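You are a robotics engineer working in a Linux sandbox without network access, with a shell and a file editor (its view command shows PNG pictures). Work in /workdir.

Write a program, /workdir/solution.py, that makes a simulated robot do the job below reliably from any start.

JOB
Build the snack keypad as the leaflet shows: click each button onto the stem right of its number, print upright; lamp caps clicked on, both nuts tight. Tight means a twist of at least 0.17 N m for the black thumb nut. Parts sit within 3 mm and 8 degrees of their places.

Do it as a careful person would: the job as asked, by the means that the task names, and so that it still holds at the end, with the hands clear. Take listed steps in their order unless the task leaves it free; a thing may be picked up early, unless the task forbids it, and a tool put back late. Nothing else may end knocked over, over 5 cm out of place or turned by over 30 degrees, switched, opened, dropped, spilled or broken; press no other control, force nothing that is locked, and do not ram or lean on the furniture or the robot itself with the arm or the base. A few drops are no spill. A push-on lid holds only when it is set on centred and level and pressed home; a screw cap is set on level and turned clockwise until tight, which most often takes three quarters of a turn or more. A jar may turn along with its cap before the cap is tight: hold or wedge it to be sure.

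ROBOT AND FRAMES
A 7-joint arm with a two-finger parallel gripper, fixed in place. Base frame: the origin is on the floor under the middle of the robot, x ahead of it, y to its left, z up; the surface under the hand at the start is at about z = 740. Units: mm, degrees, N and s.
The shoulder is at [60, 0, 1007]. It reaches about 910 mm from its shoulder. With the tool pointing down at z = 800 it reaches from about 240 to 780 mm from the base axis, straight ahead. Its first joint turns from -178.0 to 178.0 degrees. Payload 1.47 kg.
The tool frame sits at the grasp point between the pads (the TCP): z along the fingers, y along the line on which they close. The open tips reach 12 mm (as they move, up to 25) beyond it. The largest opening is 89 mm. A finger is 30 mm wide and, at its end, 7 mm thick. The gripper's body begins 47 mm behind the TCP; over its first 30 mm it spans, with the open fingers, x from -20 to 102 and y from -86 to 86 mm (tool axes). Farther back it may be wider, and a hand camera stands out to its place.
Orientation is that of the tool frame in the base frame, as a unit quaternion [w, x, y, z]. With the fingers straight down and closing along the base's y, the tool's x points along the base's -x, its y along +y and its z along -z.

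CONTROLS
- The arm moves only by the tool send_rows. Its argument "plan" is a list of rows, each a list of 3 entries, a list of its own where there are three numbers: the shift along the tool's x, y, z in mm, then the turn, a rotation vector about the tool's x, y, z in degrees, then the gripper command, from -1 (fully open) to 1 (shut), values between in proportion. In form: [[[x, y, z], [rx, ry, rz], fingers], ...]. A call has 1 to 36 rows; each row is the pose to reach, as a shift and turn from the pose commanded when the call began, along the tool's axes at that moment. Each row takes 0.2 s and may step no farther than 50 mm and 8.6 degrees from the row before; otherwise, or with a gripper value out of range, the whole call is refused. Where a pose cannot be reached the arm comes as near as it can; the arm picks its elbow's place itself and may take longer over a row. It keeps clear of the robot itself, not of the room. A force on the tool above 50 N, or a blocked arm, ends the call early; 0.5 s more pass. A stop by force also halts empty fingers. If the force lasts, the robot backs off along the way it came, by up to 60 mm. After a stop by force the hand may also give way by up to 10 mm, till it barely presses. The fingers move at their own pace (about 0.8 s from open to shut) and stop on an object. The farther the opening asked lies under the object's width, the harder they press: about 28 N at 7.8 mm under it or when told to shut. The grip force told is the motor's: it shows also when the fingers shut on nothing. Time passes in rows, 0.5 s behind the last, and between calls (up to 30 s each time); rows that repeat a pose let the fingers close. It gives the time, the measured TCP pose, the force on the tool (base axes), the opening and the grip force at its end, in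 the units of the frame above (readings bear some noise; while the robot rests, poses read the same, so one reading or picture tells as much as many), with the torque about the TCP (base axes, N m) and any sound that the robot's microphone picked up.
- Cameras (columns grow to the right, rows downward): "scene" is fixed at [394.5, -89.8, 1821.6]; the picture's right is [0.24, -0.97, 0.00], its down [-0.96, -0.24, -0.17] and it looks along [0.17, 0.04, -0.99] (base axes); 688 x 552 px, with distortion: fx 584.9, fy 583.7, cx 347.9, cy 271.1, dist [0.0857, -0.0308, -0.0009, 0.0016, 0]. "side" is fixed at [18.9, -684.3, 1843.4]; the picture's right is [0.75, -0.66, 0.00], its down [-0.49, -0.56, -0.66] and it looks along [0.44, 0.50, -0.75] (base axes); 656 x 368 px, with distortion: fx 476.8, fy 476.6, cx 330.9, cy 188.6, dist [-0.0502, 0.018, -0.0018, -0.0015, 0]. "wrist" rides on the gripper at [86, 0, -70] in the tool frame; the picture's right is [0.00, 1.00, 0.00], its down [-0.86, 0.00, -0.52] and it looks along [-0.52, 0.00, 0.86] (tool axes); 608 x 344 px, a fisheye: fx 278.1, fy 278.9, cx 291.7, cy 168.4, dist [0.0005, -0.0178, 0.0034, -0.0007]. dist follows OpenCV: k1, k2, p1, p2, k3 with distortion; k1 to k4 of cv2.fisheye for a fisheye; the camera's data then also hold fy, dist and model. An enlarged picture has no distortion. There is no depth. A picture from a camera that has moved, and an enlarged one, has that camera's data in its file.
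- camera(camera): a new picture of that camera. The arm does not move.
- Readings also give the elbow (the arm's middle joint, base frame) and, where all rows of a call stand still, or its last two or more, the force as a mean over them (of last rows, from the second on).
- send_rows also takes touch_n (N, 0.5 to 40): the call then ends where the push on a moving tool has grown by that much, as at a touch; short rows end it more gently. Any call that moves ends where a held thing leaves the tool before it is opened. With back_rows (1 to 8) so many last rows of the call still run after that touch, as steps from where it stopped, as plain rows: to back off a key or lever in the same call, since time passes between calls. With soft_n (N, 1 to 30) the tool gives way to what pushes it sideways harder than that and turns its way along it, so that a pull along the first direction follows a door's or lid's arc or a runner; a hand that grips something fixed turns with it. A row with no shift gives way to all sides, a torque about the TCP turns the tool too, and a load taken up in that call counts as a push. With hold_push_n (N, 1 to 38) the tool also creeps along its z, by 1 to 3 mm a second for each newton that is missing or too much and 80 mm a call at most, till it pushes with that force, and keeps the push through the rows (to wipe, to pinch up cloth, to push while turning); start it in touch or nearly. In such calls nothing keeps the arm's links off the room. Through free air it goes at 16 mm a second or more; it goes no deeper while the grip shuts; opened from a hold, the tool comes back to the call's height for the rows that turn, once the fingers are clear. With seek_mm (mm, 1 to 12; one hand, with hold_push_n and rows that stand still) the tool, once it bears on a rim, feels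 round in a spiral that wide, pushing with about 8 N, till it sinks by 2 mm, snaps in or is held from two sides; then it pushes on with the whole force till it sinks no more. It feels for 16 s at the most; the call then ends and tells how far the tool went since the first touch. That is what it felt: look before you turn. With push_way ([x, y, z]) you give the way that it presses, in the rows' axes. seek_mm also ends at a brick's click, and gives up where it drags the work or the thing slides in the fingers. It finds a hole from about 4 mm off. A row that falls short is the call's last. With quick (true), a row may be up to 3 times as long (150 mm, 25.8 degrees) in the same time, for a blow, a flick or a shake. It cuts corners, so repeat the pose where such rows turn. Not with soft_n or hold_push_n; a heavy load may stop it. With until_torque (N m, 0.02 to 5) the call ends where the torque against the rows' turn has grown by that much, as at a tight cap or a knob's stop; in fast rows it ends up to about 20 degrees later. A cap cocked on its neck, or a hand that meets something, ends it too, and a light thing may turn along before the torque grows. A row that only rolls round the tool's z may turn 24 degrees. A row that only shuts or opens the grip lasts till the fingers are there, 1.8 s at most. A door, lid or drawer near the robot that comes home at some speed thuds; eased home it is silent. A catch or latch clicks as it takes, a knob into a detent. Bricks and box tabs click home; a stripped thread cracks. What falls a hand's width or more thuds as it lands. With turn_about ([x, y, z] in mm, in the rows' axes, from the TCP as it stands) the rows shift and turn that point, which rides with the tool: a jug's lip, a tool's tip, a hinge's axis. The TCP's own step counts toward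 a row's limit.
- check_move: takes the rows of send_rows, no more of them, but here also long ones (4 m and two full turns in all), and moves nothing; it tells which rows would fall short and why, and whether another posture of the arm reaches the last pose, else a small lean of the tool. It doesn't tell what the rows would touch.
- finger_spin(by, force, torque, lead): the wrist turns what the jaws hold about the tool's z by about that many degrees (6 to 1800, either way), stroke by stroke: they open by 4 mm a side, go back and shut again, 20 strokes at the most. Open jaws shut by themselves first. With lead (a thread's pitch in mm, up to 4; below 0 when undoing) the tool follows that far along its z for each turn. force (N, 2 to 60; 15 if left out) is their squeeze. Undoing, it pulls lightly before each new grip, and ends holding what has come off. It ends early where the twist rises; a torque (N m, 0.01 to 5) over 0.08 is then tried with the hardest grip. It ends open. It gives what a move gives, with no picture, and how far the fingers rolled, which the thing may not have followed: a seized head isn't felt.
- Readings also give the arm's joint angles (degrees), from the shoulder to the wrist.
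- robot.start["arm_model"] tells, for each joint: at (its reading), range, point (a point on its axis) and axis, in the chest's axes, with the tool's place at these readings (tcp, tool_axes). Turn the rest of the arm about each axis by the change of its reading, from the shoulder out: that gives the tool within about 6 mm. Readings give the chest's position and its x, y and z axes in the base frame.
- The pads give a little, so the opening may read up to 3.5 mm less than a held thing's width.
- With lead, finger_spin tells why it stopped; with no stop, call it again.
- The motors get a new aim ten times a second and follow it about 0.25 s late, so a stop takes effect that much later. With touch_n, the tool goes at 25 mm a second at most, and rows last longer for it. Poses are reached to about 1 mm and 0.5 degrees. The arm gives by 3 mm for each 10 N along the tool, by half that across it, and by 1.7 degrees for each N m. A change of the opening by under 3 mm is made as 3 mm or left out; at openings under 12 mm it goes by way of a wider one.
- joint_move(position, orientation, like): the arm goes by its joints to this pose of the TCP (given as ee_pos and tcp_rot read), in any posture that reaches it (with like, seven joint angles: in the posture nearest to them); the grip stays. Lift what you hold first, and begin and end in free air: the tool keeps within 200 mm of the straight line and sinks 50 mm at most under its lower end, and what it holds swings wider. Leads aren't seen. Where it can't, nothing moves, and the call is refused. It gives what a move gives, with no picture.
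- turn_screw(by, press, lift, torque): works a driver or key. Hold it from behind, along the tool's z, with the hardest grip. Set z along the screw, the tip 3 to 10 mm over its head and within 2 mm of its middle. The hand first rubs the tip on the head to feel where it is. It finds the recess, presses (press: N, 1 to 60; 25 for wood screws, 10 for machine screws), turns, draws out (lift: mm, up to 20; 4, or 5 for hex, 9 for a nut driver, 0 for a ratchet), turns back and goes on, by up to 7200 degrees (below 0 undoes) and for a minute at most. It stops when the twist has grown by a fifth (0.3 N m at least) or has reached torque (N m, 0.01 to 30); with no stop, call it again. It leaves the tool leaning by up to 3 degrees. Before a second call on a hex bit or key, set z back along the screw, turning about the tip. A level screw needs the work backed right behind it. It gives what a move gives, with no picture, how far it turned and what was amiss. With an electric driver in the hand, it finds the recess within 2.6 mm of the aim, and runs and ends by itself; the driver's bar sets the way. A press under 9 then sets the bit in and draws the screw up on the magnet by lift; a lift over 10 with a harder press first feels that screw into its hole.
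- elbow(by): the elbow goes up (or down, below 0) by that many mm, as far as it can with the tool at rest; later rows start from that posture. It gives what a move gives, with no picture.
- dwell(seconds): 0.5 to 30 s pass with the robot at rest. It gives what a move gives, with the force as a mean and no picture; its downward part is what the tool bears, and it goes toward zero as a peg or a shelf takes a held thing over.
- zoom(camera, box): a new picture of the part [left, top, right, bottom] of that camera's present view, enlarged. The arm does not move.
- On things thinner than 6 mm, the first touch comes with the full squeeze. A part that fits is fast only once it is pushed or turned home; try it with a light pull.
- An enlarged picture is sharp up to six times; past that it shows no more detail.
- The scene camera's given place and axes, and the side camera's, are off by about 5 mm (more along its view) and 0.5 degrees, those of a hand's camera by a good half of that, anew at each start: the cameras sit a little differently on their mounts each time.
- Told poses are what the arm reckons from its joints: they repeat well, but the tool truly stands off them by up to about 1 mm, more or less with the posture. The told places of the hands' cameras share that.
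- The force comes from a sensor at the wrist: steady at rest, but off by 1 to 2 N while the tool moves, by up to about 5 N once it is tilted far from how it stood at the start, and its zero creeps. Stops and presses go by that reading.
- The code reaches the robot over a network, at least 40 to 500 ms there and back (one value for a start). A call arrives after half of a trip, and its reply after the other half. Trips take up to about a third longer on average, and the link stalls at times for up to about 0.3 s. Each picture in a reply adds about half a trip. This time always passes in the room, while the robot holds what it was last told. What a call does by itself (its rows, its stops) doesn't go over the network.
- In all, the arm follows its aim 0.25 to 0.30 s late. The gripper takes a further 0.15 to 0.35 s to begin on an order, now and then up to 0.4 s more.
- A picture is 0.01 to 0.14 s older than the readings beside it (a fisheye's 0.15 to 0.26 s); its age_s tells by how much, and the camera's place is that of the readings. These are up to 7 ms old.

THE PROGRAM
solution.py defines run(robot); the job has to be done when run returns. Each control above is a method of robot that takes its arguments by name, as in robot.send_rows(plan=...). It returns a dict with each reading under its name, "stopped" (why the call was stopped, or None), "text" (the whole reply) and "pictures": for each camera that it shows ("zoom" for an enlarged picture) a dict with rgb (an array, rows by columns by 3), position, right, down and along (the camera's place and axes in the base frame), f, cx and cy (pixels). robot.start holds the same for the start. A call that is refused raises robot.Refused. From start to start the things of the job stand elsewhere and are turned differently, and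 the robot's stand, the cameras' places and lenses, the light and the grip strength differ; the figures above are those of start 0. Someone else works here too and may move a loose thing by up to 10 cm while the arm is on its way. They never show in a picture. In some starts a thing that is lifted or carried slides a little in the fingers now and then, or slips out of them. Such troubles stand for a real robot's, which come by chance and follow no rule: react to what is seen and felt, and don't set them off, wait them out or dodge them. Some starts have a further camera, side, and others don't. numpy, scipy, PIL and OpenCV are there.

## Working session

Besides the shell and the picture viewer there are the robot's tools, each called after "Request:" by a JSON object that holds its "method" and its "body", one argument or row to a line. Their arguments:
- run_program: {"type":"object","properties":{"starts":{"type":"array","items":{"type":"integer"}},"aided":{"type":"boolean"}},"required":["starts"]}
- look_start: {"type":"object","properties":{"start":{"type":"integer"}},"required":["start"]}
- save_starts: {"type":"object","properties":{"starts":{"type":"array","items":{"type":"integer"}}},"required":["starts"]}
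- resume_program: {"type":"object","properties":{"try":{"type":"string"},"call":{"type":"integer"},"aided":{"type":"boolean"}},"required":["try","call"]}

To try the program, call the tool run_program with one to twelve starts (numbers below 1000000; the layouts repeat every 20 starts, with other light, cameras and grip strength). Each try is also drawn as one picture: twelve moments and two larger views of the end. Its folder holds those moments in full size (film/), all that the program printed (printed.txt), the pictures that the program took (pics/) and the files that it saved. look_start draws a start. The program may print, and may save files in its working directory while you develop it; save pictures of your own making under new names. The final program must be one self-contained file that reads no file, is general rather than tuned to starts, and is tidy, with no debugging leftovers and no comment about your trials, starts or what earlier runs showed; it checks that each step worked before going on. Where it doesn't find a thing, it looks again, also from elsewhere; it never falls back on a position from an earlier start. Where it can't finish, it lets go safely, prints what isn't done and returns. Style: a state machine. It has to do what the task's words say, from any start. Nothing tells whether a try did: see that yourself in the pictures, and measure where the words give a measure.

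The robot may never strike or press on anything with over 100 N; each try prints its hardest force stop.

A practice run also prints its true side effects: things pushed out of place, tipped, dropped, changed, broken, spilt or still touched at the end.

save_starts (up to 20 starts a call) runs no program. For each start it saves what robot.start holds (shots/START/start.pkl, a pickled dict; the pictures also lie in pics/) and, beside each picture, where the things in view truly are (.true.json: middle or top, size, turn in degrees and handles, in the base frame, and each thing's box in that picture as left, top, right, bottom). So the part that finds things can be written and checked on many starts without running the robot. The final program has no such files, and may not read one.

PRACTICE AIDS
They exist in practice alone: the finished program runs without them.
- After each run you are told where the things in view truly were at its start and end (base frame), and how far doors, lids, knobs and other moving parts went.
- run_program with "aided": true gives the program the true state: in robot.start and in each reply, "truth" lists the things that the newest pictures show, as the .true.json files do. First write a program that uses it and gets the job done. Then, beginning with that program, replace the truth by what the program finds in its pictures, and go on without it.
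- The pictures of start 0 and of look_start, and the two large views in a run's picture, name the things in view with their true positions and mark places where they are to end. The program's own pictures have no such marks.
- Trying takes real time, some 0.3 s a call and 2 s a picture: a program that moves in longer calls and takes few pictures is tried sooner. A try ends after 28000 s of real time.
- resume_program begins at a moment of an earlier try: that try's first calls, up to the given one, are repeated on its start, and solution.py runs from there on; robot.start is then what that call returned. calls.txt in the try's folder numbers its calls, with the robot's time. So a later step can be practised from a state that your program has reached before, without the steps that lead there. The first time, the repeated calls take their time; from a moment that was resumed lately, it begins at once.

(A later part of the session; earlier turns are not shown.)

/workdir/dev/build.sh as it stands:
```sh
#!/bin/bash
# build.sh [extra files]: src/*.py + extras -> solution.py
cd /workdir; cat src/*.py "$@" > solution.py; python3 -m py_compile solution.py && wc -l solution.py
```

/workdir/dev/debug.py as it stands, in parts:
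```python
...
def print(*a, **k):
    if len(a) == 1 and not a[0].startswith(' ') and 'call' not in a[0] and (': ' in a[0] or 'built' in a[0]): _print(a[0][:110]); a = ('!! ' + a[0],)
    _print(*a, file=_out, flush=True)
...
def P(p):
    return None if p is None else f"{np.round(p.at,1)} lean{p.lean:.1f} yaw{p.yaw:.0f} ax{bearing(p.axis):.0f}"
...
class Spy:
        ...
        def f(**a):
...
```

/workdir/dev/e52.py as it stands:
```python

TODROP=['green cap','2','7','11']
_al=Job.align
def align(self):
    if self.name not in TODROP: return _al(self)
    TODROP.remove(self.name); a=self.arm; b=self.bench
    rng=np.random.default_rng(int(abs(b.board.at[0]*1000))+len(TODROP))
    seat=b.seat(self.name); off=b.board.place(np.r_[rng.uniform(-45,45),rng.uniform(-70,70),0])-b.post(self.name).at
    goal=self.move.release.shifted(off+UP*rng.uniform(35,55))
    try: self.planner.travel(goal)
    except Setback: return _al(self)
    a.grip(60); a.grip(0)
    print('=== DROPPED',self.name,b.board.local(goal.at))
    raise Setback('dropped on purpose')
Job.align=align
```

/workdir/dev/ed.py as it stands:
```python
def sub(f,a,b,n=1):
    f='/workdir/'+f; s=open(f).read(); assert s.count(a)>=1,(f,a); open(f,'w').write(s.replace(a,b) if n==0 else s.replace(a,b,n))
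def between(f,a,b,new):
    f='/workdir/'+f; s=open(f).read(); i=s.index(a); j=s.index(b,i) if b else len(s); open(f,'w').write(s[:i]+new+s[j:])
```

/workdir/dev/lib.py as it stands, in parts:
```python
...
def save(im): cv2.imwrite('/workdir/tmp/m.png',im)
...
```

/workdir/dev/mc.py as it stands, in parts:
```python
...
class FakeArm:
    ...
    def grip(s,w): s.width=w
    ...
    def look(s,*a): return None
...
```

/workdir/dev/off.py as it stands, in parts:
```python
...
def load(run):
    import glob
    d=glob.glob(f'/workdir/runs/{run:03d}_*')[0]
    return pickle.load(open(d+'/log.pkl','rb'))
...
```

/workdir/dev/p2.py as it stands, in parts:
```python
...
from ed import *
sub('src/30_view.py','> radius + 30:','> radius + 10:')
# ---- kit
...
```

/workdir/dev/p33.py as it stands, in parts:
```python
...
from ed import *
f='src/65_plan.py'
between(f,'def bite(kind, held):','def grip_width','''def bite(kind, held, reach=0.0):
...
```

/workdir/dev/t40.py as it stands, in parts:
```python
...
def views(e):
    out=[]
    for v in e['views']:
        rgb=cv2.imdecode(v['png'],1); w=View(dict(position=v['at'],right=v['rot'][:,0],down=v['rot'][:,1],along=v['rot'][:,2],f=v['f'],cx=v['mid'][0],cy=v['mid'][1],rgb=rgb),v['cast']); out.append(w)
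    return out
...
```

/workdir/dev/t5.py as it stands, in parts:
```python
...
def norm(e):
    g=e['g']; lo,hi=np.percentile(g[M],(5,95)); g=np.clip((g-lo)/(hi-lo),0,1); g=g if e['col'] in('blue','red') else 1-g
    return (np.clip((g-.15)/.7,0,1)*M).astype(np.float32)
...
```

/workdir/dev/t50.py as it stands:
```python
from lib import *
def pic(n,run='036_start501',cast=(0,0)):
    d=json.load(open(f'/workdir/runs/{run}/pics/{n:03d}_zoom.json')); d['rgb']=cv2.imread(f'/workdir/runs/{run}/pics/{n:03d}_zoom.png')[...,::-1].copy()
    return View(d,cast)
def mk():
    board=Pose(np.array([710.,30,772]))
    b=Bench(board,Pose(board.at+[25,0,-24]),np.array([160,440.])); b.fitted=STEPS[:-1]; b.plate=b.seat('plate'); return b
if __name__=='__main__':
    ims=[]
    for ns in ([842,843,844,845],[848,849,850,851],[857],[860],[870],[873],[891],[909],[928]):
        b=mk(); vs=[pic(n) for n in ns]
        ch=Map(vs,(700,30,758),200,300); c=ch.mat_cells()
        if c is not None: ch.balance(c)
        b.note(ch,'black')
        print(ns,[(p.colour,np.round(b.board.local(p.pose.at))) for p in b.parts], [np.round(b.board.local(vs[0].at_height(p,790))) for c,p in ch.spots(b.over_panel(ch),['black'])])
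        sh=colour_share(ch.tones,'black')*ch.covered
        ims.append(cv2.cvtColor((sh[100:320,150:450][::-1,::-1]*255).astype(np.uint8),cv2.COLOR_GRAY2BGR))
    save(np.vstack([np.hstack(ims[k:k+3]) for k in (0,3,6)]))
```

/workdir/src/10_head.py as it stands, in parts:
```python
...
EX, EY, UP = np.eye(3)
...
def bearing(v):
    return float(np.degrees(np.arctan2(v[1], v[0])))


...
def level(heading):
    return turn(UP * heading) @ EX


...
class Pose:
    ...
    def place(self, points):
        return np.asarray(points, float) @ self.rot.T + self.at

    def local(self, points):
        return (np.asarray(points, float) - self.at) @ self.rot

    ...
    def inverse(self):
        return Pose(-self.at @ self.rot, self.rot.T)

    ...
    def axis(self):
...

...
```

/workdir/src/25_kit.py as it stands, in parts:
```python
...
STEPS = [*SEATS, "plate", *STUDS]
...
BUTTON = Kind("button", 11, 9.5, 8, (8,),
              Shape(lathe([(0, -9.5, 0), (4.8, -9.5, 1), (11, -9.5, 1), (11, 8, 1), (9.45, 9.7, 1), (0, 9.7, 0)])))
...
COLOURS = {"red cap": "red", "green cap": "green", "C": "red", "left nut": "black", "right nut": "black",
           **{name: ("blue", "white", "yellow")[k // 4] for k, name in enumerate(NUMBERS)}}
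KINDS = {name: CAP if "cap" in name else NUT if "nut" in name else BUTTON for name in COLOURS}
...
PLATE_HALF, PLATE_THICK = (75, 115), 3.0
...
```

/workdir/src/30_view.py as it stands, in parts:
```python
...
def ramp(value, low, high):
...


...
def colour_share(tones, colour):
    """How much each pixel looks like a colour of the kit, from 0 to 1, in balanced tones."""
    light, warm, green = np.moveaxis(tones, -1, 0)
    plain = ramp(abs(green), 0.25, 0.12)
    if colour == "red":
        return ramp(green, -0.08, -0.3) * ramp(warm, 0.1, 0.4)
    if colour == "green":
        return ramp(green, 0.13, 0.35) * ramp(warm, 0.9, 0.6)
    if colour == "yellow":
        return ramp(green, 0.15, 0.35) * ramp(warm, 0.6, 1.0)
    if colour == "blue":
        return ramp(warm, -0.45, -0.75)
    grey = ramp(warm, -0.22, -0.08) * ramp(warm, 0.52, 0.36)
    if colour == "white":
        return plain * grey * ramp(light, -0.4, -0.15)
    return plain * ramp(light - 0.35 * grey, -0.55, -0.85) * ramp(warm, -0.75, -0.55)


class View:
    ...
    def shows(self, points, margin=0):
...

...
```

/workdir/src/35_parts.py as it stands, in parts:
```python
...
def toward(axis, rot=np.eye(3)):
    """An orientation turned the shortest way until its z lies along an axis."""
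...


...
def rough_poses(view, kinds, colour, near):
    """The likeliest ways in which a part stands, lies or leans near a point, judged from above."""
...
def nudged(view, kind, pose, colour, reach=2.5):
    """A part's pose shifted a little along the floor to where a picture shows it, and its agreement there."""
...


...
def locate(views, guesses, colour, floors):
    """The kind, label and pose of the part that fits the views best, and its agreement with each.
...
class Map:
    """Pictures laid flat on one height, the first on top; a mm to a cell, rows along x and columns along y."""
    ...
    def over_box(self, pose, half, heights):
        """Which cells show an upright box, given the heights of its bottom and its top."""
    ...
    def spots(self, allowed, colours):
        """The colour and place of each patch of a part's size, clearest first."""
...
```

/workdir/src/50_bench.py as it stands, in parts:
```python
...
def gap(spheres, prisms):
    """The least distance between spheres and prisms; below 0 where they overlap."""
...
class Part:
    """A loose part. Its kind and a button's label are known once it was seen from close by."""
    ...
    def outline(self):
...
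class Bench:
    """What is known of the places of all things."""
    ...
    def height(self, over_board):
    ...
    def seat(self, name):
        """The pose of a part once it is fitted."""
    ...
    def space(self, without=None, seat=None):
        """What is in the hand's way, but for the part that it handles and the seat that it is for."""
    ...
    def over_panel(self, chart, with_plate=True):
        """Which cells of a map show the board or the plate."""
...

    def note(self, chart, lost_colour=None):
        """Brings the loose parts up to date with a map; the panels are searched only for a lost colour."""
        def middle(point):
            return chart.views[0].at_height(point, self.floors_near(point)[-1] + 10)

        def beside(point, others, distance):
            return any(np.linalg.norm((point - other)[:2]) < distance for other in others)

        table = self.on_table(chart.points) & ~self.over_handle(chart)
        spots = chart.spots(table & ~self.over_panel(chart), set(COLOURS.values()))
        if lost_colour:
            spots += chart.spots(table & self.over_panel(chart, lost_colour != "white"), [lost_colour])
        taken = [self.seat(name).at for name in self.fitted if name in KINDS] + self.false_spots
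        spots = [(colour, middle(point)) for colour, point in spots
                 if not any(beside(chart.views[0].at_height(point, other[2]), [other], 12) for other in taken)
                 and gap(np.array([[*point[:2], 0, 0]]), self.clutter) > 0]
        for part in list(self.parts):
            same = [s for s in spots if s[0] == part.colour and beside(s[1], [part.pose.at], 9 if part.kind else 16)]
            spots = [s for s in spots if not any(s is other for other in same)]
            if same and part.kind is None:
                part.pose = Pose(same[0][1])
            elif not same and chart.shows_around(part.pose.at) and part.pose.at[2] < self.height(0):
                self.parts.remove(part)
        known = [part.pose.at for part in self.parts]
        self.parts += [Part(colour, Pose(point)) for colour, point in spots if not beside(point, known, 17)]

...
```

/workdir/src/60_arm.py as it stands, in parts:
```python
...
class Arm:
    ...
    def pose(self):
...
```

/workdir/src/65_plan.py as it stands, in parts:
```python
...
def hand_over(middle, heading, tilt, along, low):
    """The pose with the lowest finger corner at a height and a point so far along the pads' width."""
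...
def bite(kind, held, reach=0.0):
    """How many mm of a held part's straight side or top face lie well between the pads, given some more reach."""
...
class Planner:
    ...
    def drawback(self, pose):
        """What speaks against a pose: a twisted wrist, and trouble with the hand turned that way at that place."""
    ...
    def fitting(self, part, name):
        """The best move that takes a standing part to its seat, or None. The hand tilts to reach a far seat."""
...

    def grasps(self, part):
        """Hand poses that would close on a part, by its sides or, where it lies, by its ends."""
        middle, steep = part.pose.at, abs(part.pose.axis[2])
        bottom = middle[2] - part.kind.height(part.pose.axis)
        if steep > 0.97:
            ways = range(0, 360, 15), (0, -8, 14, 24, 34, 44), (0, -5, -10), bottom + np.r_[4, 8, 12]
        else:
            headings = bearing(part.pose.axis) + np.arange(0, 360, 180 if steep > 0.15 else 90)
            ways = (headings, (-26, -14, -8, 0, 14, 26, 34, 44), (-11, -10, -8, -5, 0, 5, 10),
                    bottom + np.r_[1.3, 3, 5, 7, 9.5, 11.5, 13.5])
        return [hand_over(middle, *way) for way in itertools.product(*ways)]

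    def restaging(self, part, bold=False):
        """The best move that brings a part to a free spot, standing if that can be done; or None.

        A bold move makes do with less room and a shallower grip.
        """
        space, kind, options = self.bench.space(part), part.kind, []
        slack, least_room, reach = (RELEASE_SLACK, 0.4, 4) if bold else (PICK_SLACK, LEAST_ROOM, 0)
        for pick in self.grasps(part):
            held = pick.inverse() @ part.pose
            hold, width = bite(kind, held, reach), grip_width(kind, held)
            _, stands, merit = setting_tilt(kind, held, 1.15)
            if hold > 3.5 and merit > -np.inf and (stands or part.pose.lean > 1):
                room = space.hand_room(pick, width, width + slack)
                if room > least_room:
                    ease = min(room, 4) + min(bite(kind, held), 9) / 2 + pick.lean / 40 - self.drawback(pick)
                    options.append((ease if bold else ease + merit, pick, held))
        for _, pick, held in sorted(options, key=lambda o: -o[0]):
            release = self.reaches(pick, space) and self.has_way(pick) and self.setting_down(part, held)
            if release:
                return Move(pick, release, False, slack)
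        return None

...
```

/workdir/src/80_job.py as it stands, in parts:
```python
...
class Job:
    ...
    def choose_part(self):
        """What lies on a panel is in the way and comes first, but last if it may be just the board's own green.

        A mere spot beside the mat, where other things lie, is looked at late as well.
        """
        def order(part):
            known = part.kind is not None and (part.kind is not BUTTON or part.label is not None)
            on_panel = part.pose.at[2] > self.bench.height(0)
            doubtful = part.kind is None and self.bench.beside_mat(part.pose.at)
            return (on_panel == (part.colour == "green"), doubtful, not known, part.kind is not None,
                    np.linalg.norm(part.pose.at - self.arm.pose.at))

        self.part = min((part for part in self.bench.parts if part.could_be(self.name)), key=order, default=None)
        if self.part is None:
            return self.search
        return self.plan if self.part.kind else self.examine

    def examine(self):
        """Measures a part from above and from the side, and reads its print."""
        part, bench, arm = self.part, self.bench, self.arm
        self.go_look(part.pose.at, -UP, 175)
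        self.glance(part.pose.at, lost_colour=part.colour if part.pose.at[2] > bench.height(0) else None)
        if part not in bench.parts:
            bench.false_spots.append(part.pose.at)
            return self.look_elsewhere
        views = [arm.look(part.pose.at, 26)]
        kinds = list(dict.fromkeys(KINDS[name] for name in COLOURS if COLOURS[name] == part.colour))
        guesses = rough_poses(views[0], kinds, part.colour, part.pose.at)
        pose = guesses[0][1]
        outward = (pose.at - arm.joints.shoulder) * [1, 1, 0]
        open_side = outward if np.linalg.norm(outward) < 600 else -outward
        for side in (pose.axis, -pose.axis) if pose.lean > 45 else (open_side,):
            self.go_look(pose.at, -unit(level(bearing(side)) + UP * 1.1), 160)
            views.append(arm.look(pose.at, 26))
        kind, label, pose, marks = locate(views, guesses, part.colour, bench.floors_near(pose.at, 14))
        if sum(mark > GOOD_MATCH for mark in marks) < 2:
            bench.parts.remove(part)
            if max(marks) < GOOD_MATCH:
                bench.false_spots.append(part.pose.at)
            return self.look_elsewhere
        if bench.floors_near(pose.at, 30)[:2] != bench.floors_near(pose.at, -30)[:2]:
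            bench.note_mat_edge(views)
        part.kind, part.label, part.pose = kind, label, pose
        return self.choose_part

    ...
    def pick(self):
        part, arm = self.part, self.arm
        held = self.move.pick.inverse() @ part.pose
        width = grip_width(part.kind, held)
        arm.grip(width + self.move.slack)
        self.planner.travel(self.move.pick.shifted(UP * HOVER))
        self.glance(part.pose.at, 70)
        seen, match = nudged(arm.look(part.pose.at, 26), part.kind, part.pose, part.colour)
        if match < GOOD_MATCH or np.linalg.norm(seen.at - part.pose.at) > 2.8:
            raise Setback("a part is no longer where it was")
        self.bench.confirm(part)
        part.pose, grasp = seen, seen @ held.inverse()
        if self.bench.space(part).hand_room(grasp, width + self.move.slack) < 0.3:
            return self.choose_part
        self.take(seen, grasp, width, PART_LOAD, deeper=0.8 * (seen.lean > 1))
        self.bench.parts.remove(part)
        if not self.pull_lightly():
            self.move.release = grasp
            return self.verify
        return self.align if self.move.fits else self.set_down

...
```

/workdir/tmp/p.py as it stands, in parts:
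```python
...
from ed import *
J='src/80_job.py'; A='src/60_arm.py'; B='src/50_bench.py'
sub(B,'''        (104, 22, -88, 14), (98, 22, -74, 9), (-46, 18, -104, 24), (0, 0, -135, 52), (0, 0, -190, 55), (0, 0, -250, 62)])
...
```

```bash
cd /workdir; python3 - <<'E'
import sys; sys.path.insert(0,'dev')
from ed import *
sub('src/30_view.py','''    if colour == "yellow":''','''    if colour == "pale green":
        return colour_share(tones, "green") * ramp(warm + green, 0.44, 0.54)
    if colour == "yellow":''')
E
cd dev; cat > t54.py <<'E'
from t50 import *
import re,os
T={502:(635,22,781),506:(708,123,779),508:(575,119,781),509:(564,7,781),510:(642,-41,779)}
ims=[]
for s,t in T.items():
    run=f'040_start{s}'; L=pickle.load(open(f'/workdir/runs/{run}/log.pkl','rb')); e=[q for q in L if q['tag']=='locate'][-1]
    board=Pose(*e['board']); wc=e['views'][0]['cast']
    sc=np.array(eval(re.findall(r"'scene': array\((\[.*?\])\)",open(f'/workdir/runs/{run}/dbg.txt').read())[-1]))
    ns=sorted(int(f[:-10]) for f in os.listdir(f'/workdir/runs/{run}/pics') if f.endswith('_zoom.json')); row=[]; nw=0; nsx=0
    for n in ns[-150:]:
        d=json.load(open(f'/workdir/runs/{run}/pics/{n:03d}_zoom.json')); scene=d['position'][2]>1500
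        if d['f']>1500 and not scene: continue
        v=pic(n,run,sc if scene else wc)
        if not v.shows(np.array(t,float),30) or (nsx>=2 if scene else nw>=4): continue
        nsx+=scene; nw+=not scene
        ch=Map([v],board.at+UP*10,85,125); sp=ch.spots(ch.over_box(board,np.add(PLATE_HALF,0),[782]),['pale green'])
        print(s,n,'scene' if scene else 'wrist',[int(np.linalg.norm((p-t)[:2])) for c,p in sp])
        row.append(cv2.cvtColor((colour_share(ch.tones,'pale green')*ch.covered*255).astype(np.uint8)[::-1,::-1],cv2.COLOR_GRAY2BGR))
    ims.append(np.hstack((row+[0*row[0]]*6)[:6]))
save(np.vstack(ims))
E
python3 t54.py; cat > t55.py <<'E'
from mc import *
def trial(seed):
    rng=np.random.default_rng(seed); board=Pose(np.array([rng.choice([610,660,710]),rng.uniform(-170,80),772.]))
    b=Bench(board,Pose(board.at+[25,0,-24]),np.array([160,440.])); b.plate=Pose(board.at+[45,285,-7.])
    k=rng.integers(2,15); b.fitted=STEPS[:k]; name=STEPS[k]; things=b.space().things
    for _ in range(2000):
        stand=rng.random()<.35; ax=UP if stand else level(rng.uniform(0,360))
        p=Part(COLOURS[name],Pose(board.place([rng.uniform(-60,60),rng.uniform(-85,85),BUTTON.height(ax)]),toward(ax)),BUTTON,name)
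        pts=p.pose.place([(r*np.cos(a),r*np.sin(a),z) for a in np.arange(0,6.28,.4) for r in(0,11) for z in np.linspace(-9.5,9.5,6)])
        if gap(np.column_stack([pts,0*pts[:,0]]),things)>-2*(k<15): 
            if gap(np.column_stack([pts,0*pts[:,0]]),things[:0].tolist()+[Part(COLOURS[n],b.seat(n),KINDS[n]).outline() for n in b.fitted])>0: break
    b.parts=[p]; pl=Planner(FakeArm(),b); t=time.time()
    r='fit' if pl.fitting(p,name) else 'ok' if pl.restaging(p) else 'bold' if pl.restaging(p,True) else 'NONE'
    return ('stand' if stand else 'lie',r),k,np.round(board.local(p.pose.at)),round(bearing(ax)),round(time.time()-t,1)
if __name__=='__main__':
    import multiprocessing as mp
    with mp.Pool() as P: R=P.map(trial,range(int(sys.argv[1])))
    print(collections.Counter(r[0] for r in R),'cpu max',max(r[-1] for r in R))
    for s,r in enumerate(R):
        if r[0][1]=='NONE': print(s,r)
E
nproc; OMP_NUM_THREADS=1 OPENBLAS_NUM_THREADS=1 timeout 300 python3 t55.py 100
```

```text
502 491 wrist [2]
502 502 wrist [1]
502 512 wrist [1]
502 526 wrist [1]
502 622 scene [14]
502 624 scene [16]
506 218 wrist [6]
506 221 wrist [4]
506 233 wrist [1]
506 239 wrist [2]
506 250 scene [5]
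506 408 scene [5]
508 225 scene [3]
508 227 scene [4]
508 240 wrist []
508 243 wrist [2]
508 256 wrist [3]
508 276 wrist [0]
509 457 wrist [3]
509 467 wrist [4]
509 477 wrist [4]
509 488 scene [9]
509 494 wrist [5]
509 650 scene [8]
510 241 wrist [6]
510 263 wrist [6]
510 306 scene [7]
510 323 wrist [4]
510 337 wrist [4]
510 409 scene [7]
2
Counter({('lie', 'ok'): 47, ('stand', 'ok'): 26, ('lie', 'bold'): 11, ('stand', 'bold'): 5, ('stand', 'NONE'): 5, ('stand', 'fit'): 4, ('lie', 'NONE'): 2}) cpu max 1.6
13 (('stand', 'NONE'), np.int64(13), array([ 38., -71.,  10.]), 0, 0.9)
51 (('stand', 'NONE'), np.int64(14), array([37., 40., 10.]), 0, 0.9)
55 (('stand', 'NONE'), np.int64(12), array([-32.,  -1.,  10.]), 0, 0.9)
57 (('stand', 'NONE'), np.int64(10), array([-2., 76., 10.]), 0, 0.9)
72 (('stand', 'NONE'), np.int64(12), array([  9., -76.,  10.]), 0, 0.9)
78 (('lie', 'NONE'), np.int64(7), array([  2., -35.,  11.]), -24, 1.1)
84 (('lie', 'NONE'), np.int64(11), array([-33.,  40.,  11.]), -42, 1.1)
```

View /workdir/tmp/m.png

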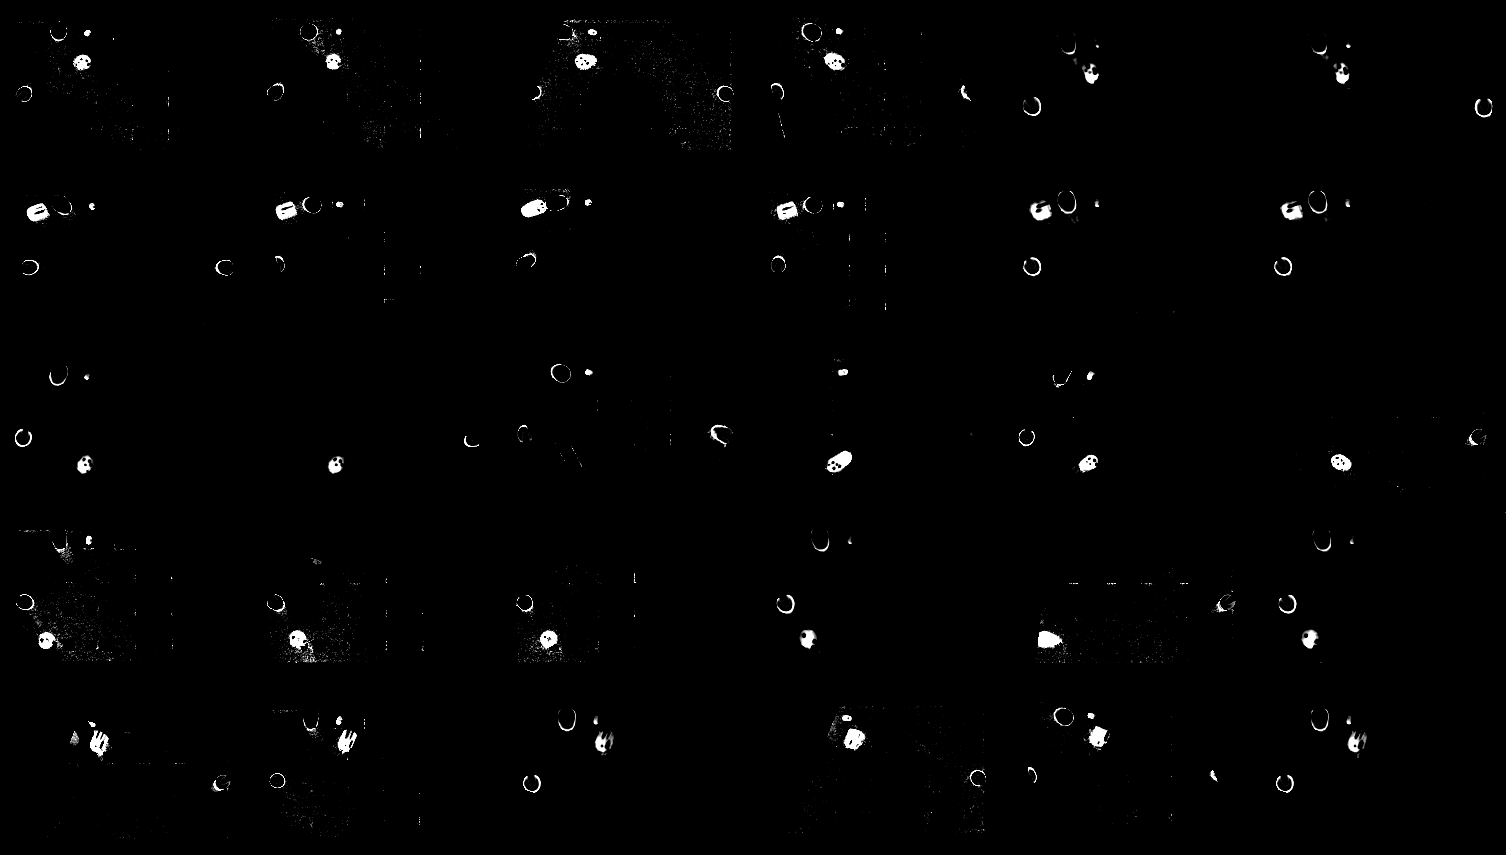

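```bash
cd /workdir; python3 - <<'E'
import sys; sys.path.insert(0,'dev')
from ed import *
sub('src/50_bench.py','''    def note(self, chart''','''    def tint(self, colour, point):
        """The colour that tells a part at a point from what it lies on: a green cap is paler than the board."""
        return "pale green" if colour == "green" and point[2] > self.height(0) else colour

    def note(self, chart''')
sub('src/50_bench.py','''            spots += chart.spots(table & self.over_panel(chart, lost_colour != "white"), [lost_colour])
''','''            panels, tint = self.over_panel(chart, lost_colour != "white"), self.tint(lost_colour, self.board.at + UP)
            spots += [(lost_colour, point) for _, point in chart.spots(table & panels, [tint])]
''')
sub('src/80_job.py','''        views = [arm.look(part.pose.at, 26)]
''','''        views, tint = [arm.look(part.pose.at, 26)], bench.tint(part.colour, part.pose.at)
''')
sub('src/80_job.py','rough_poses(views[0], kinds, part.colour, part.pose.at)','rough_poses(views[0], kinds, tint, part.pose.at)')
sub('src/80_job.py','locate(views, guesses, part.colour, bench','locate(views, guesses, tint, bench')
sub('src/80_job.py','''        seen, match = nudged(arm.look(part.pose.at, 26), part.kind, part.pose, part.colour)
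''','''        tint = self.bench.tint(part.colour, part.pose.at)
        seen, match = nudged(arm.look(part.pose.at, 26), part.kind, part.pose, tint)
''')
sub('src/80_job.py','''What lies on a panel is in the way and comes first, but last if it may be just the board's own green.

        A mere spot beside the mat, where other things lie, is looked at late as well.
        """''','''What lies on a panel is in the way and comes first; a mere spot beside the mat comes last."""''')
sub('src/80_job.py','''(on_panel == (part.colour == "green"), doubtful''','''(not on_panel, doubtful''')
between('src/65_plan.py','    def grasps(self','    def restaging(','''    def grasps(self, part, many):
        """Hand poses that would close on a part, by its sides or, where it lies, by its ends."""
        middle, steep = part.pose.at, abs(part.pose.axis[2])
        if steep > 0.97:
            headings, lows = np.arange(0, 360, 7.5 if many else 15), (4, 8, 12, 14)
            tilts, alongs = (0, -8, 14, 24, 34, 44), (0, -5, -10)
        else:
            askew = (0, -6, 6, -12, 12) if many else (0,)
            headings = np.add.outer(range(0, 360, 180 if steep > 0.15 else 90), askew).ravel() + bearing(part.pose.axis)
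            tilts, alongs = (-26, -14, -8, 0, 14, 26, 34, 44), (-11, -10, -8, -5, 0, 5, 10)
            lows = (1.3, 3, 5, 7, 9.5, 11.5, 13.5)
        if many:
            tilts, alongs = (*tilts, -35), (*alongs, -13, 13)
        bottom = middle[2] - part.kind.height(part.pose.axis)
        return [hand_over(middle, *way) for way in itertools.product(headings, tilts, alongs, np.add(lows, bottom))]

''')
sub('src/65_plan.py','self.grasps(part)','self.grasps(part, bold)')
E
cd dev; cat > t56.py <<'E'
from t55 import *
for s in (13,51,55,57,72,78,84): print(s,trial(s))
L=pickle.load(open('/workdir/runs/040_start504/log.pkl','rb'))
for e in [q for q in L if q['tag']=='locate' and q['label']=='2' and q['pose'][0][2]>775][:4]:
    b=Bench(Pose(*e['board']),Pose(*e['mat']),e['mat_half']); b.fitted=STEPS[:4]; p=Part('blue',Pose(*e['pose']),BUTTON,'2'); b.parts=[p]
    t=time.time(); m=Planner(FakeArm(),b).restaging(p,True); print(b.board.local(p.pose.at),p.pose.lean,bearing(p.pose.axis),m and ((m.pick.inverse()@p.pose).at,m.pick.yaw,m.pick.lean),time.time()-t)
E
OMP_NUM_THREADS=1 python3 t56.py
```

```text
13 (('stand', 'bold'), np.int64(13), array([ 38., -71.,  10.]), 0, 2.8)
51 (('stand', 'NONE'), np.int64(14), array([37., 40., 10.]), 0, 2.6)
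55 (('stand', 'bold'), np.int64(12), array([-32.,  -1.,  10.]), 0, 2.9)
57 (('stand', 'bold'), np.int64(10), array([-2., 76., 10.]), 0, 2.8)
72 (('stand', 'NONE'), np.int64(12), array([  9., -76.,  10.]), 0, 2.5)
78 (('lie', 'bold'), np.int64(7), array([  2., -35.,  11.]), -24, 5.3)
84 (('lie', 'NONE'), np.int64(11), array([-33.,  40.,  11.]), -42, 5.2)
[37.99 32.63 11.  ] 90.00000745313262 -164.26815914082582 (array([-13. ,   0. ,  19.6]), 3.7318408591741843, 154.0) 5.0336596965789795
[37.91 32.84 11.  ] 90.00000458556256 -164.30123461600414 (array([-13. ,  -0. ,  19.6]), 3.6987653839958634, 154.0) 4.897704124450684
[38.   32.45 11.  ] 89.99999887486284 -164.240173795034 (array([-13. ,   0. ,  19.6]), 3.7598262049660045, 154.0) 4.7991437911987305
[38.08 32.62 11.  ] 90.00001065968017 -164.27855397316384 (array([-13. ,   0. ,  19.6]), 3.721446026836162, 154.0) 4.896300792694092
```

```bash
cd /workdir; python3 - <<'E'
import sys; sys.path.insert(0,'dev')
from ed import *
sub('src/65_plan.py','''                    ease = min(room, 4) + min(bite(kind, held), 9) / 2 + pick.lean / 40 - self.drawback(pick)
''','''                    askew = min(abs(held.axis[1]), np.hypot(*held.axis[::2]))
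                    ease = (min(room, 4) + min(bite(kind, held), 9) / 2 + pick.lean / 40 - 15 * askew
                            - self.drawback(pick))
''')
sub('src/65_plan.py','A bold move makes do with less room and a shallower grip.','A bold move makes do with less room and a shallower grip, and tries more ways.')
sub('dev/e52.py',"    if self.name not in TODROP: return _al(self)","    if self.name not in TODROP: return _al(self)")
sub('dev/e52.py',"TODROP=['green cap','2','7','11']","TODROP=['green cap','2','7','11','C']")
E
cd dev; OMP_NUM_THREADS=1 timeout 200 python3 mc.py 0 2; cd ..; bash dev/build.sh dev/debug.py dev/e52.py
```

```text
0 picks 22 maxplans 2 top 957 14s []
1 picks 25 maxplans 3 top 957 19s []
1993 solution.py
```

Request:
{"method": "run_program", "body": {
  "starts": [502,504,506,508,509,510]
}}

```text
start 502: the program ran to its end; ended at 1774 s after 1162 calls; force stops 0; side effects: none; picture: runs/041_start502/film.png
truly, at the start (base frame, mm): face plate middle [655.0, 265.0, 772.0], turned -90.0 degrees; number button middle [629.0, -244.0, 757.0], turned -115.0 degrees; number button middle [700.0, -349.0, 757.0], turned -110.0 degrees; number button middle [520.0, -245.0, 757.0], turned -93.0 degrees; number button middle [522.0, -354.0, 757.0], turned -105.0 degrees; number button middle [496.0, -291.0, 757.0], turned 79.0 degrees; number button middle [577.0, -195.0, 757.0], turned -75.0 degrees; number button middle [576.0, -296.0, 757.0], turned -99.0 degrees; number button middle [573.0, -333.0, 757.0], turned 89.0 degrees; number button middle [483.0, -179.0, 757.0], turned 139.0 degrees; number button middle [630.0, -301.0, 757.0], turned -93.0 degrees; number button middle [578.0, -249.0, 757.0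], turned -75.0 degrees; number button middle [633.0, -192.0, 757.0], turned -103.0 degrees; cancel button middle [367.0, 169.0, 749.0], turned -80.0 degrees; red lamp cap middle [365.0, 58.0, 747.0], turned 169.0 degrees; green lamp cap middle [444.0, 86.0, 747.0], turned -89.0 degrees
truly, at the end (base frame, mm): face plate middle [655.0, 265.0, 772.0], turned -90.0 degrees; number button middle [630.0, 37.0, 784.0], turned -91.0 degrees; number button middle [630.0, -1.0, 784.0], turned -89.0 degrees; number button middle [630.0, -39.0, 784.0], turned -89.0 degrees; number button middle [630.0, -77.0, 784.0], turned -90.0 degrees; number button middle [594.0, 37.0, 784.0], turned -90.0 degrees; number button middle [594.0, -1.0, 784.0], turned -91.0 degrees; number button middle [594.0, -39.0, 784.0], turned -91.0 degrees; number button middle [594.0, -77.0, 784.0], turned -90.0 degrees; number button middle [558.0, 37.0, 784.0], turned -90.0 degrees; number button middle [558.0, -1.0, 784.0], turned -90.0 degrees; number button middle [618.0, -19.0, 781.0], turned -137.0 degrees; number button middle [633.0, -192.0, 757.0], turned -103.0 degrees; cancel button middle [665.0, -77.0, 784.0], turned -89.0 degrees; red lamp cap middle [665.0, 46.0, 784.0], turned -60.0 degrees; green lamp cap middle [665.0, 16.0, 784.0], turned 157.0 degrees
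green cap: dropped on purpose
C: dropped on purpose
1: a part is no longer where it was
2: dropped on purpose
7: dropped on purpose
11: dropped on purpose
11: there is no way to take it
11: there is no way to take it
11: there is no way to take it
11: there is no way to take it
11: there is no way to take it
11: there is no way to take it
11: there is no way to take it
11: there is no way to take it
11: too many tries to search
END ['11'] calls 1162 cpu 156 t 1774.4

start 504: the program ran to its end; ended at 1472 s after 966 calls; force stops 0; side effects: none; picture: runs/041_start504/film.png
truly, at the start (base frame, mm): face plate middle [655.0, 215.0, 772.0], turned -90.0 degrees; number button middle [629.0, -294.0, 757.0], turned -115.0 degrees; number button middle [660.0, -422.0, 757.0], turned 92.0 degrees; number button middle [520.0, -295.0, 757.0], turned -93.0 degrees; number button middle [522.0, -404.0, 757.0], turned -105.0 degrees; number button middle [519.0, -351.0, 757.0], turned -99.0 degrees; number button middle [577.0, -245.0, 757.0], turned -75.0 degrees; number button middle [576.0, -346.0, 757.0], turned -99.0 degrees; number button middle [578.0, -400.0, 757.0], turned -108.0 degrees; number button middle [440.0, -177.0, 749.0], turned -170.0 degrees; number button middle [630.0, -351.0, 757.0], turned -93.0 degrees; number button middle [578.0, -299.0, 757.0], turned -75.0 degrees; number button middle [633.0, -242.0, 757.0], turned -103.0 degrees; cancel button middle [454.0, 93.0, 751.0], turned -92.0 degrees; red lamp cap middle [553.0, 173.0, 755.0], turned 143.0 degrees; green lamp cap middle [557.0, 205.0, 755.0], turned -5.0 degrees
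truly, at the end (base frame, mm): face plate middle [655.0, 215.0, 772.0], turned -90.0 degrees; number button middle [630.0, -13.0, 784.0], turned -91.0 degrees; number button middle [630.0, -51.0, 784.0], turned -90.0 degrees; number button middle [630.0, -89.0, 784.0], turned -89.0 degrees; number button middle [630.0, -127.0, 784.0], turned -89.0 degrees; number button middle [594.0, -13.0, 784.0], turned -90.0 degrees; number button middle [594.0, -51.0, 784.0], turned -90.0 degrees; number button middle [644.0, -32.0, 781.0], turned -73.0 degrees; number button middle [578.0, -400.0, 757.0], turned -108.0 degrees; number button middle [440.0, -177.0, 749.0], turned -170.0 degrees; number button middle [630.0, -351.0, 757.0], turned -93.0 degrees; number button middle [578.0, -299.0, 757.0], turned -75.0 degrees; number button middle [633.0, -242.0, 757.0], turned -103.0 degrees; cancel button middle [665.0, -127.0, 784.0], turned -88.0 degrees; red lamp cap middle [665.0, -4.0, 784.0], turned -68.0 degrees; green lamp cap middle [665.0, -34.0, 784.0], turned 53.0 degrees
green cap: dropped on purpose
C: dropped on purpose
2: dropped on purpose
3: a part is no longer where it was
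7: dropped on purpose
7: there is no way to take it
7: there is no way to take it
7: there is no way to take it
7: there is no way to take it
7: there is no way to take it
7: there is no way to take it
7: there is no way to take it
7: there is no way to take it
7: too many tries to search
END ['7'] calls 966 cpu 130 t 1472.3

start 506: the program ran to its end; ended at 1440 s after 854 calls; force stops 0; side effects: none; picture: runs/041_start506/film.png
truly, at the start (base frame, mm): face plate middle [705.0, 315.0, 772.0], turned -90.0 degrees; number button middle [679.0, -194.0, 757.0], turned -115.0 degrees; number button middle [735.0, -362.0, 757.0], turned 17.0 degrees; number button middle [570.0, -195.0, 757.0], turned -93.0 degrees; number button middle [560.0, -359.0, 757.0], turned -4.0 degrees; number button middle [569.0, -251.0, 757.0], turned -99.0 degrees; number button middle [634.0, -119.0, 757.0], turned -59.0 degrees; number button middle [626.0, -246.0, 757.0], turned -99.0 degrees; number button middle [658.0, -333.0, 757.0], turned 85.0 degrees; number button middle [574.0, -132.0, 757.0], turned 34.0 degrees; number button middle [751.0, -233.0, 757.0], turned -31.0 degrees; number button middle [628.0, -199.0, 757.0], turned -75.0 degrees; number button middle [683.0, -142.0, 757.0], turned -103.0 degrees; cancel button middle [488.0, 244.0, 749.0], turned 162.0 degrees; red lamp cap middle [423.0, 97.0, 747.0], turned -114.0 degrees; green lamp cap middle [504.0, 311.0, 747.0], turned 121.0 degrees
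truly, at the end (base frame, mm): face plate middle [705.0, 315.0, 772.0], turned -90.0 degrees; number button middle [680.0, 87.0, 784.0], turned -91.0 degrees; number button middle [680.0, 49.0, 784.0], turned -89.0 degrees; number button middle [680.0, 11.0, 784.0], turned -88.0 degrees; number button middle [680.0, -27.0, 784.0], turned -90.0 degrees; number button middle [644.0, 87.0, 784.0], turned -91.0 degrees; number button middle [644.0, 49.0, 784.0], turned -90.0 degrees; number button middle [622.0, 93.0, 783.0], turned -90.0 degrees; number button middle [658.0, -333.0, 757.0], turned 85.0 degrees; number button middle [574.0, -132.0, 757.0], turned 34.0 degrees; number button middle [751.0, -233.0, 757.0], turned -31.0 degrees; number button middle [628.0, -199.0, 757.0], turned -75.0 degrees; number button middle [683.0, -142.0, 757.0], turned -103.0 degrees; cancel button middle [715.0, -27.0, 784.0], turned -89.0 degrees; red lamp cap middle [715.0, 96.0, 784.0], turned -109.0 degrees; green lamp cap middle [715.0, 66.0, 784.0], turned -97.0 degrees
green cap: a part is no longer where it was
green cap: dropped on purpose
C: dropped on purpose
2: dropped on purpose
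7: dropped on purpose
7: too many tries to search
END ['7'] calls 854 cpu 87 t 1440.1

start 508: the program ran to its end; ended at 2096 s after 1227 calls; force stops 0; side effects: none; picture: runs/041_start508/film.png
truly, at the start (base frame, mm): face plate middle [655.0, 365.0, 772.0], turned -90.0 degrees; number button middle [631.0, -153.0, 757.0], turned 58.0 degrees; number button middle [651.0, -288.0, 757.0], turned -115.0 degrees; number button middle [520.0, -145.0, 757.0], turned -93.0 degrees; number button middle [430.0, -262.0, 749.0], turned -87.0 degrees; number button middle [488.0, -195.0, 757.0], turned 159.0 degrees; number button middle [577.0, -95.0, 757.0], turned -75.0 degrees; number button middle [576.0, -196.0, 757.0], turned -99.0 degrees; number button middle [580.0, -272.0, 757.0], turned -162.0 degrees; number button middle [511.0, -68.0, 757.0], turned 77.0 degrees; number button middle [657.0, -208.0, 757.0], turned 39.0 degrees; number button middle [578.0, -149.0, 757.0], turned -75.0 degrees; number button middle [706.0, -79.0, 757.0], turned 62.0 degrees; cancel button middle [544.0, 235.0, 757.0], turned 157.0 degrees; red lamp cap middle [458.0, 165.0, 747.0], turned -169.0 degrees; green lamp cap middle [555.0, 364.0, 755.0], turned 32.0 degrees
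truly, at the end (base frame, mm): face plate middle [655.0, 365.0, 772.0], turned -90.0 degrees; number button middle [629.0, 136.0, 784.0], turned -91.0 degrees; number button middle [628.0, 98.0, 784.0], turned -90.0 degrees; number button middle [628.0, 60.0, 784.0], turned -88.0 degrees; number button middle [627.0, 22.0, 784.0], turned -91.0 degrees; number button middle [593.0, 136.0, 784.0], turned -91.0 degrees; number button middle [592.0, 98.0, 784.0], turned -91.0 degrees; number button middle [592.0, 60.0, 784.0], turned -91.0 degrees; number button middle [591.0, 22.0, 784.0], turned -90.0 degrees; number button middle [557.0, 137.0, 784.0], turned -92.0 degrees; number button middle [556.0, 99.0, 784.0], turned -91.0 degrees; number button middle [611.0, 42.0, 783.0], turned 54.0 degrees; number button middle [706.0, -79.0, 757.0], turned 62.0 degrees; cancel button middle [662.0, 21.0, 784.0], turned -91.0 degrees; red lamp cap middle [664.0, 144.0, 784.0], turned 174.0 degrees; green lamp cap middle [664.0, 114.0, 784.0], turned -37.0 degrees
green cap: dropped on purpose
C: dropped on purpose
2: dropped on purpose
4: its post is not seen in its place
4: its post is not seen in its place
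7: dropped on purpose
11: dropped on purpose
11: there is no way to take it
11: there is no way to take it
11: there is no way to take it
11: there is no way to take it
11: there is no way to take it
11: there is no way to take it
11: there is no way to take it
11: too many tries to search
END ['11'] calls 1227 cpu 191 t 2095.6

start 509: the program ran to its end; ended at 1579 s after 1068 calls; force stops 0; side effects: none; picture: runs/041_start509/film.png
truly, at the start (base frame, mm): face plate middle [655.0, 215.0, 772.0], turned -90.0 degrees; number button middle [629.0, -294.0, 757.0], turned -115.0 degrees; number button middle [662.0, -402.0, 757.0], turned -44.0 degrees; number button middle [402.0, -176.0, 749.0], turned -104.0 degrees; number button middle [398.0, -381.0, 749.0], turned -134.0 degrees; number button middle [516.0, -327.0, 757.0], turned -7.0 degrees; number button middle [577.0, -245.0, 757.0], turned -75.0 degrees; number button middle [576.0, -346.0, 757.0], turned -99.0 degrees; number button middle [578.0, -400.0, 757.0], turned -108.0 degrees; number button middle [443.0, -180.0, 749.0], turned -84.0 degrees; number button middle [630.0, -351.0, 757.0], turned -93.0 degrees; number button middle [578.0, -299.0, 757.0], turned -75.0 degrees; number button middle [680.0, -233.0, 757.0], turned -24.0 degrees; cancel button middle [525.0, 100.0, 757.0], turned -99.0 degrees; red lamp cap middle [367.0, 144.0, 747.0], turned -159.0 degrees; green lamp cap middle [414.0, 229.0, 747.0], turned -143.0 degrees
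truly, at the end (base frame, mm): face plate middle [655.0, 215.0, 772.0], turned -90.0 degrees; number button middle [630.0, -13.0, 784.0], turned -89.0 degrees; number button middle [630.0, -51.0, 784.0], turned -90.0 degrees; number button middle [630.0, -89.0, 784.0], turned -90.0 degrees; number button middle [630.0, -127.0, 784.0], turned -91.0 degrees; number button middle [594.0, -13.0, 784.0], turned -91.0 degrees; number button middle [594.0, -51.0, 784.0], turned -90.0 degrees; number button middle [646.0, -31.0, 783.0], turned -116.0 degrees; number button middle [578.0, -400.0, 757.0], turned -108.0 degrees; number button middle [443.0, -180.0, 749.0], turned -84.0 degrees; number button middle [630.0, -351.0, 757.0], turned -93.0 degrees; number button middle [578.0, -299.0, 757.0], turned -75.0 degrees; number button middle [680.0, -233.0, 757.0], turned -24.0 degrees; cancel button middle [665.0, -127.0, 784.0], turned -90.0 degrees; red lamp cap middle [665.0, -4.0, 784.0], turned -68.0 degrees; green lamp cap middle [665.0, -34.0, 784.0], turned 158.0 degrees
green cap: dropped on purpose
C: the fingers closed to 0.0 mm instead of 22 mm
C: dropped on purpose
2: dropped on purpose
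6: a move was stopped: stopped in row 3: the held thing left the tool; the commanded pose is now the measured 
7: dropped on purpose
7: there is no way to take it
7: there is no way to take it
7: there is no way to take it
7: there is no way to take it
7: there is no way to take it
7: there is no way to take it
7: there is no way to take it
7: there is no way to take it
7: too many tries to search
END ['7'] calls 1068 cpu 181 t 1579.4

start 510: the program ran to its end; ended at 2249 s after 1140 calls; force stops 0; side effects: none; picture: runs/041_start510/film.png
truly, at the start (base frame, mm): face plate middle [655.0, 215.0, 772.0], turned -90.0 degrees; number button middle [630.0, -305.0, 757.0], turned -28.0 degrees; number button middle [610.0, -464.0, 757.0], turned -130.0 degrees; number button middle [392.0, -278.0, 749.0], turned 9.0 degrees; number button middle [423.0, -362.0, 749.0], turned -27.0 degrees; number button middle [519.0, -351.0, 757.0], turned -99.0 degrees; number button middle [577.0, -245.0, 757.0], turned -75.0 degrees; number button middle [576.0, -346.0, 757.0], turned -99.0 degrees; number button middle [578.0, -400.0, 757.0], turned -108.0 degrees; number button middle [421.0, -158.0, 749.0], turned 70.0 degrees; number button middle [630.0, -351.0, 757.0], turned -93.0 degrees; number button middle [578.0, -299.0, 757.0], turned -75.0 degrees; number button middle [633.0, -242.0, 757.0], turned -103.0 degrees; cancel button middle [525.0, 100.0, 757.0], turned -99.0 degrees; red lamp cap middle [494.0, 208.0, 755.0], turned -106.0 degrees; green lamp cap middle [482.0, 71.0, 755.0], turned -15.0 degrees
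truly, at the end (base frame, mm): face plate middle [610.0, -70.0, 789.0], turned -90.0 degrees; number button middle [630.0, -13.0, 784.0], turned -89.0 degrees; number button middle [630.0, -51.0, 784.0], turned -89.0 degrees; number button middle [630.0, -89.0, 784.0], turned -89.0 degrees; number button middle [630.0, -127.0, 784.0], turned -90.0 degrees; number button middle [594.0, -13.0, 784.0], turned -89.0 degrees; number button middle [594.0, -51.0, 784.0], turned -91.0 degrees; number button middle [594.0, -89.0, 784.0], turned -90.0 degrees; number button middle [594.0, -127.0, 784.0], turned -89.0 degrees; number button middle [558.0, -13.0, 784.0], turned -91.0 degrees; number button middle [558.0, -51.0, 784.0], turned -90.0 degrees; number button middle [558.0, -89.0, 784.0], turned -90.0 degrees; number button middle [558.0, -127.0, 784.0], turned -90.0 degrees; cancel button middle [665.0, -127.0, 784.0], turned -89.0 degrees; red lamp cap middle [665.0, -4.0, 784.0], turned 78.0 degrees; green lamp cap middle [665.0, -34.0, 784.0], turned -93.0 degrees
green cap: dropped on purpose
C: dropped on purpose
2: dropped on purpose
4: it did not go down to its seat
4: it did not go down to its seat
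4: it did not go down to its seat
7: dropped on purpose
11: dropped on purpose
The keypad is built.
END [] calls 1140 cpu 109 t 2248.7
```

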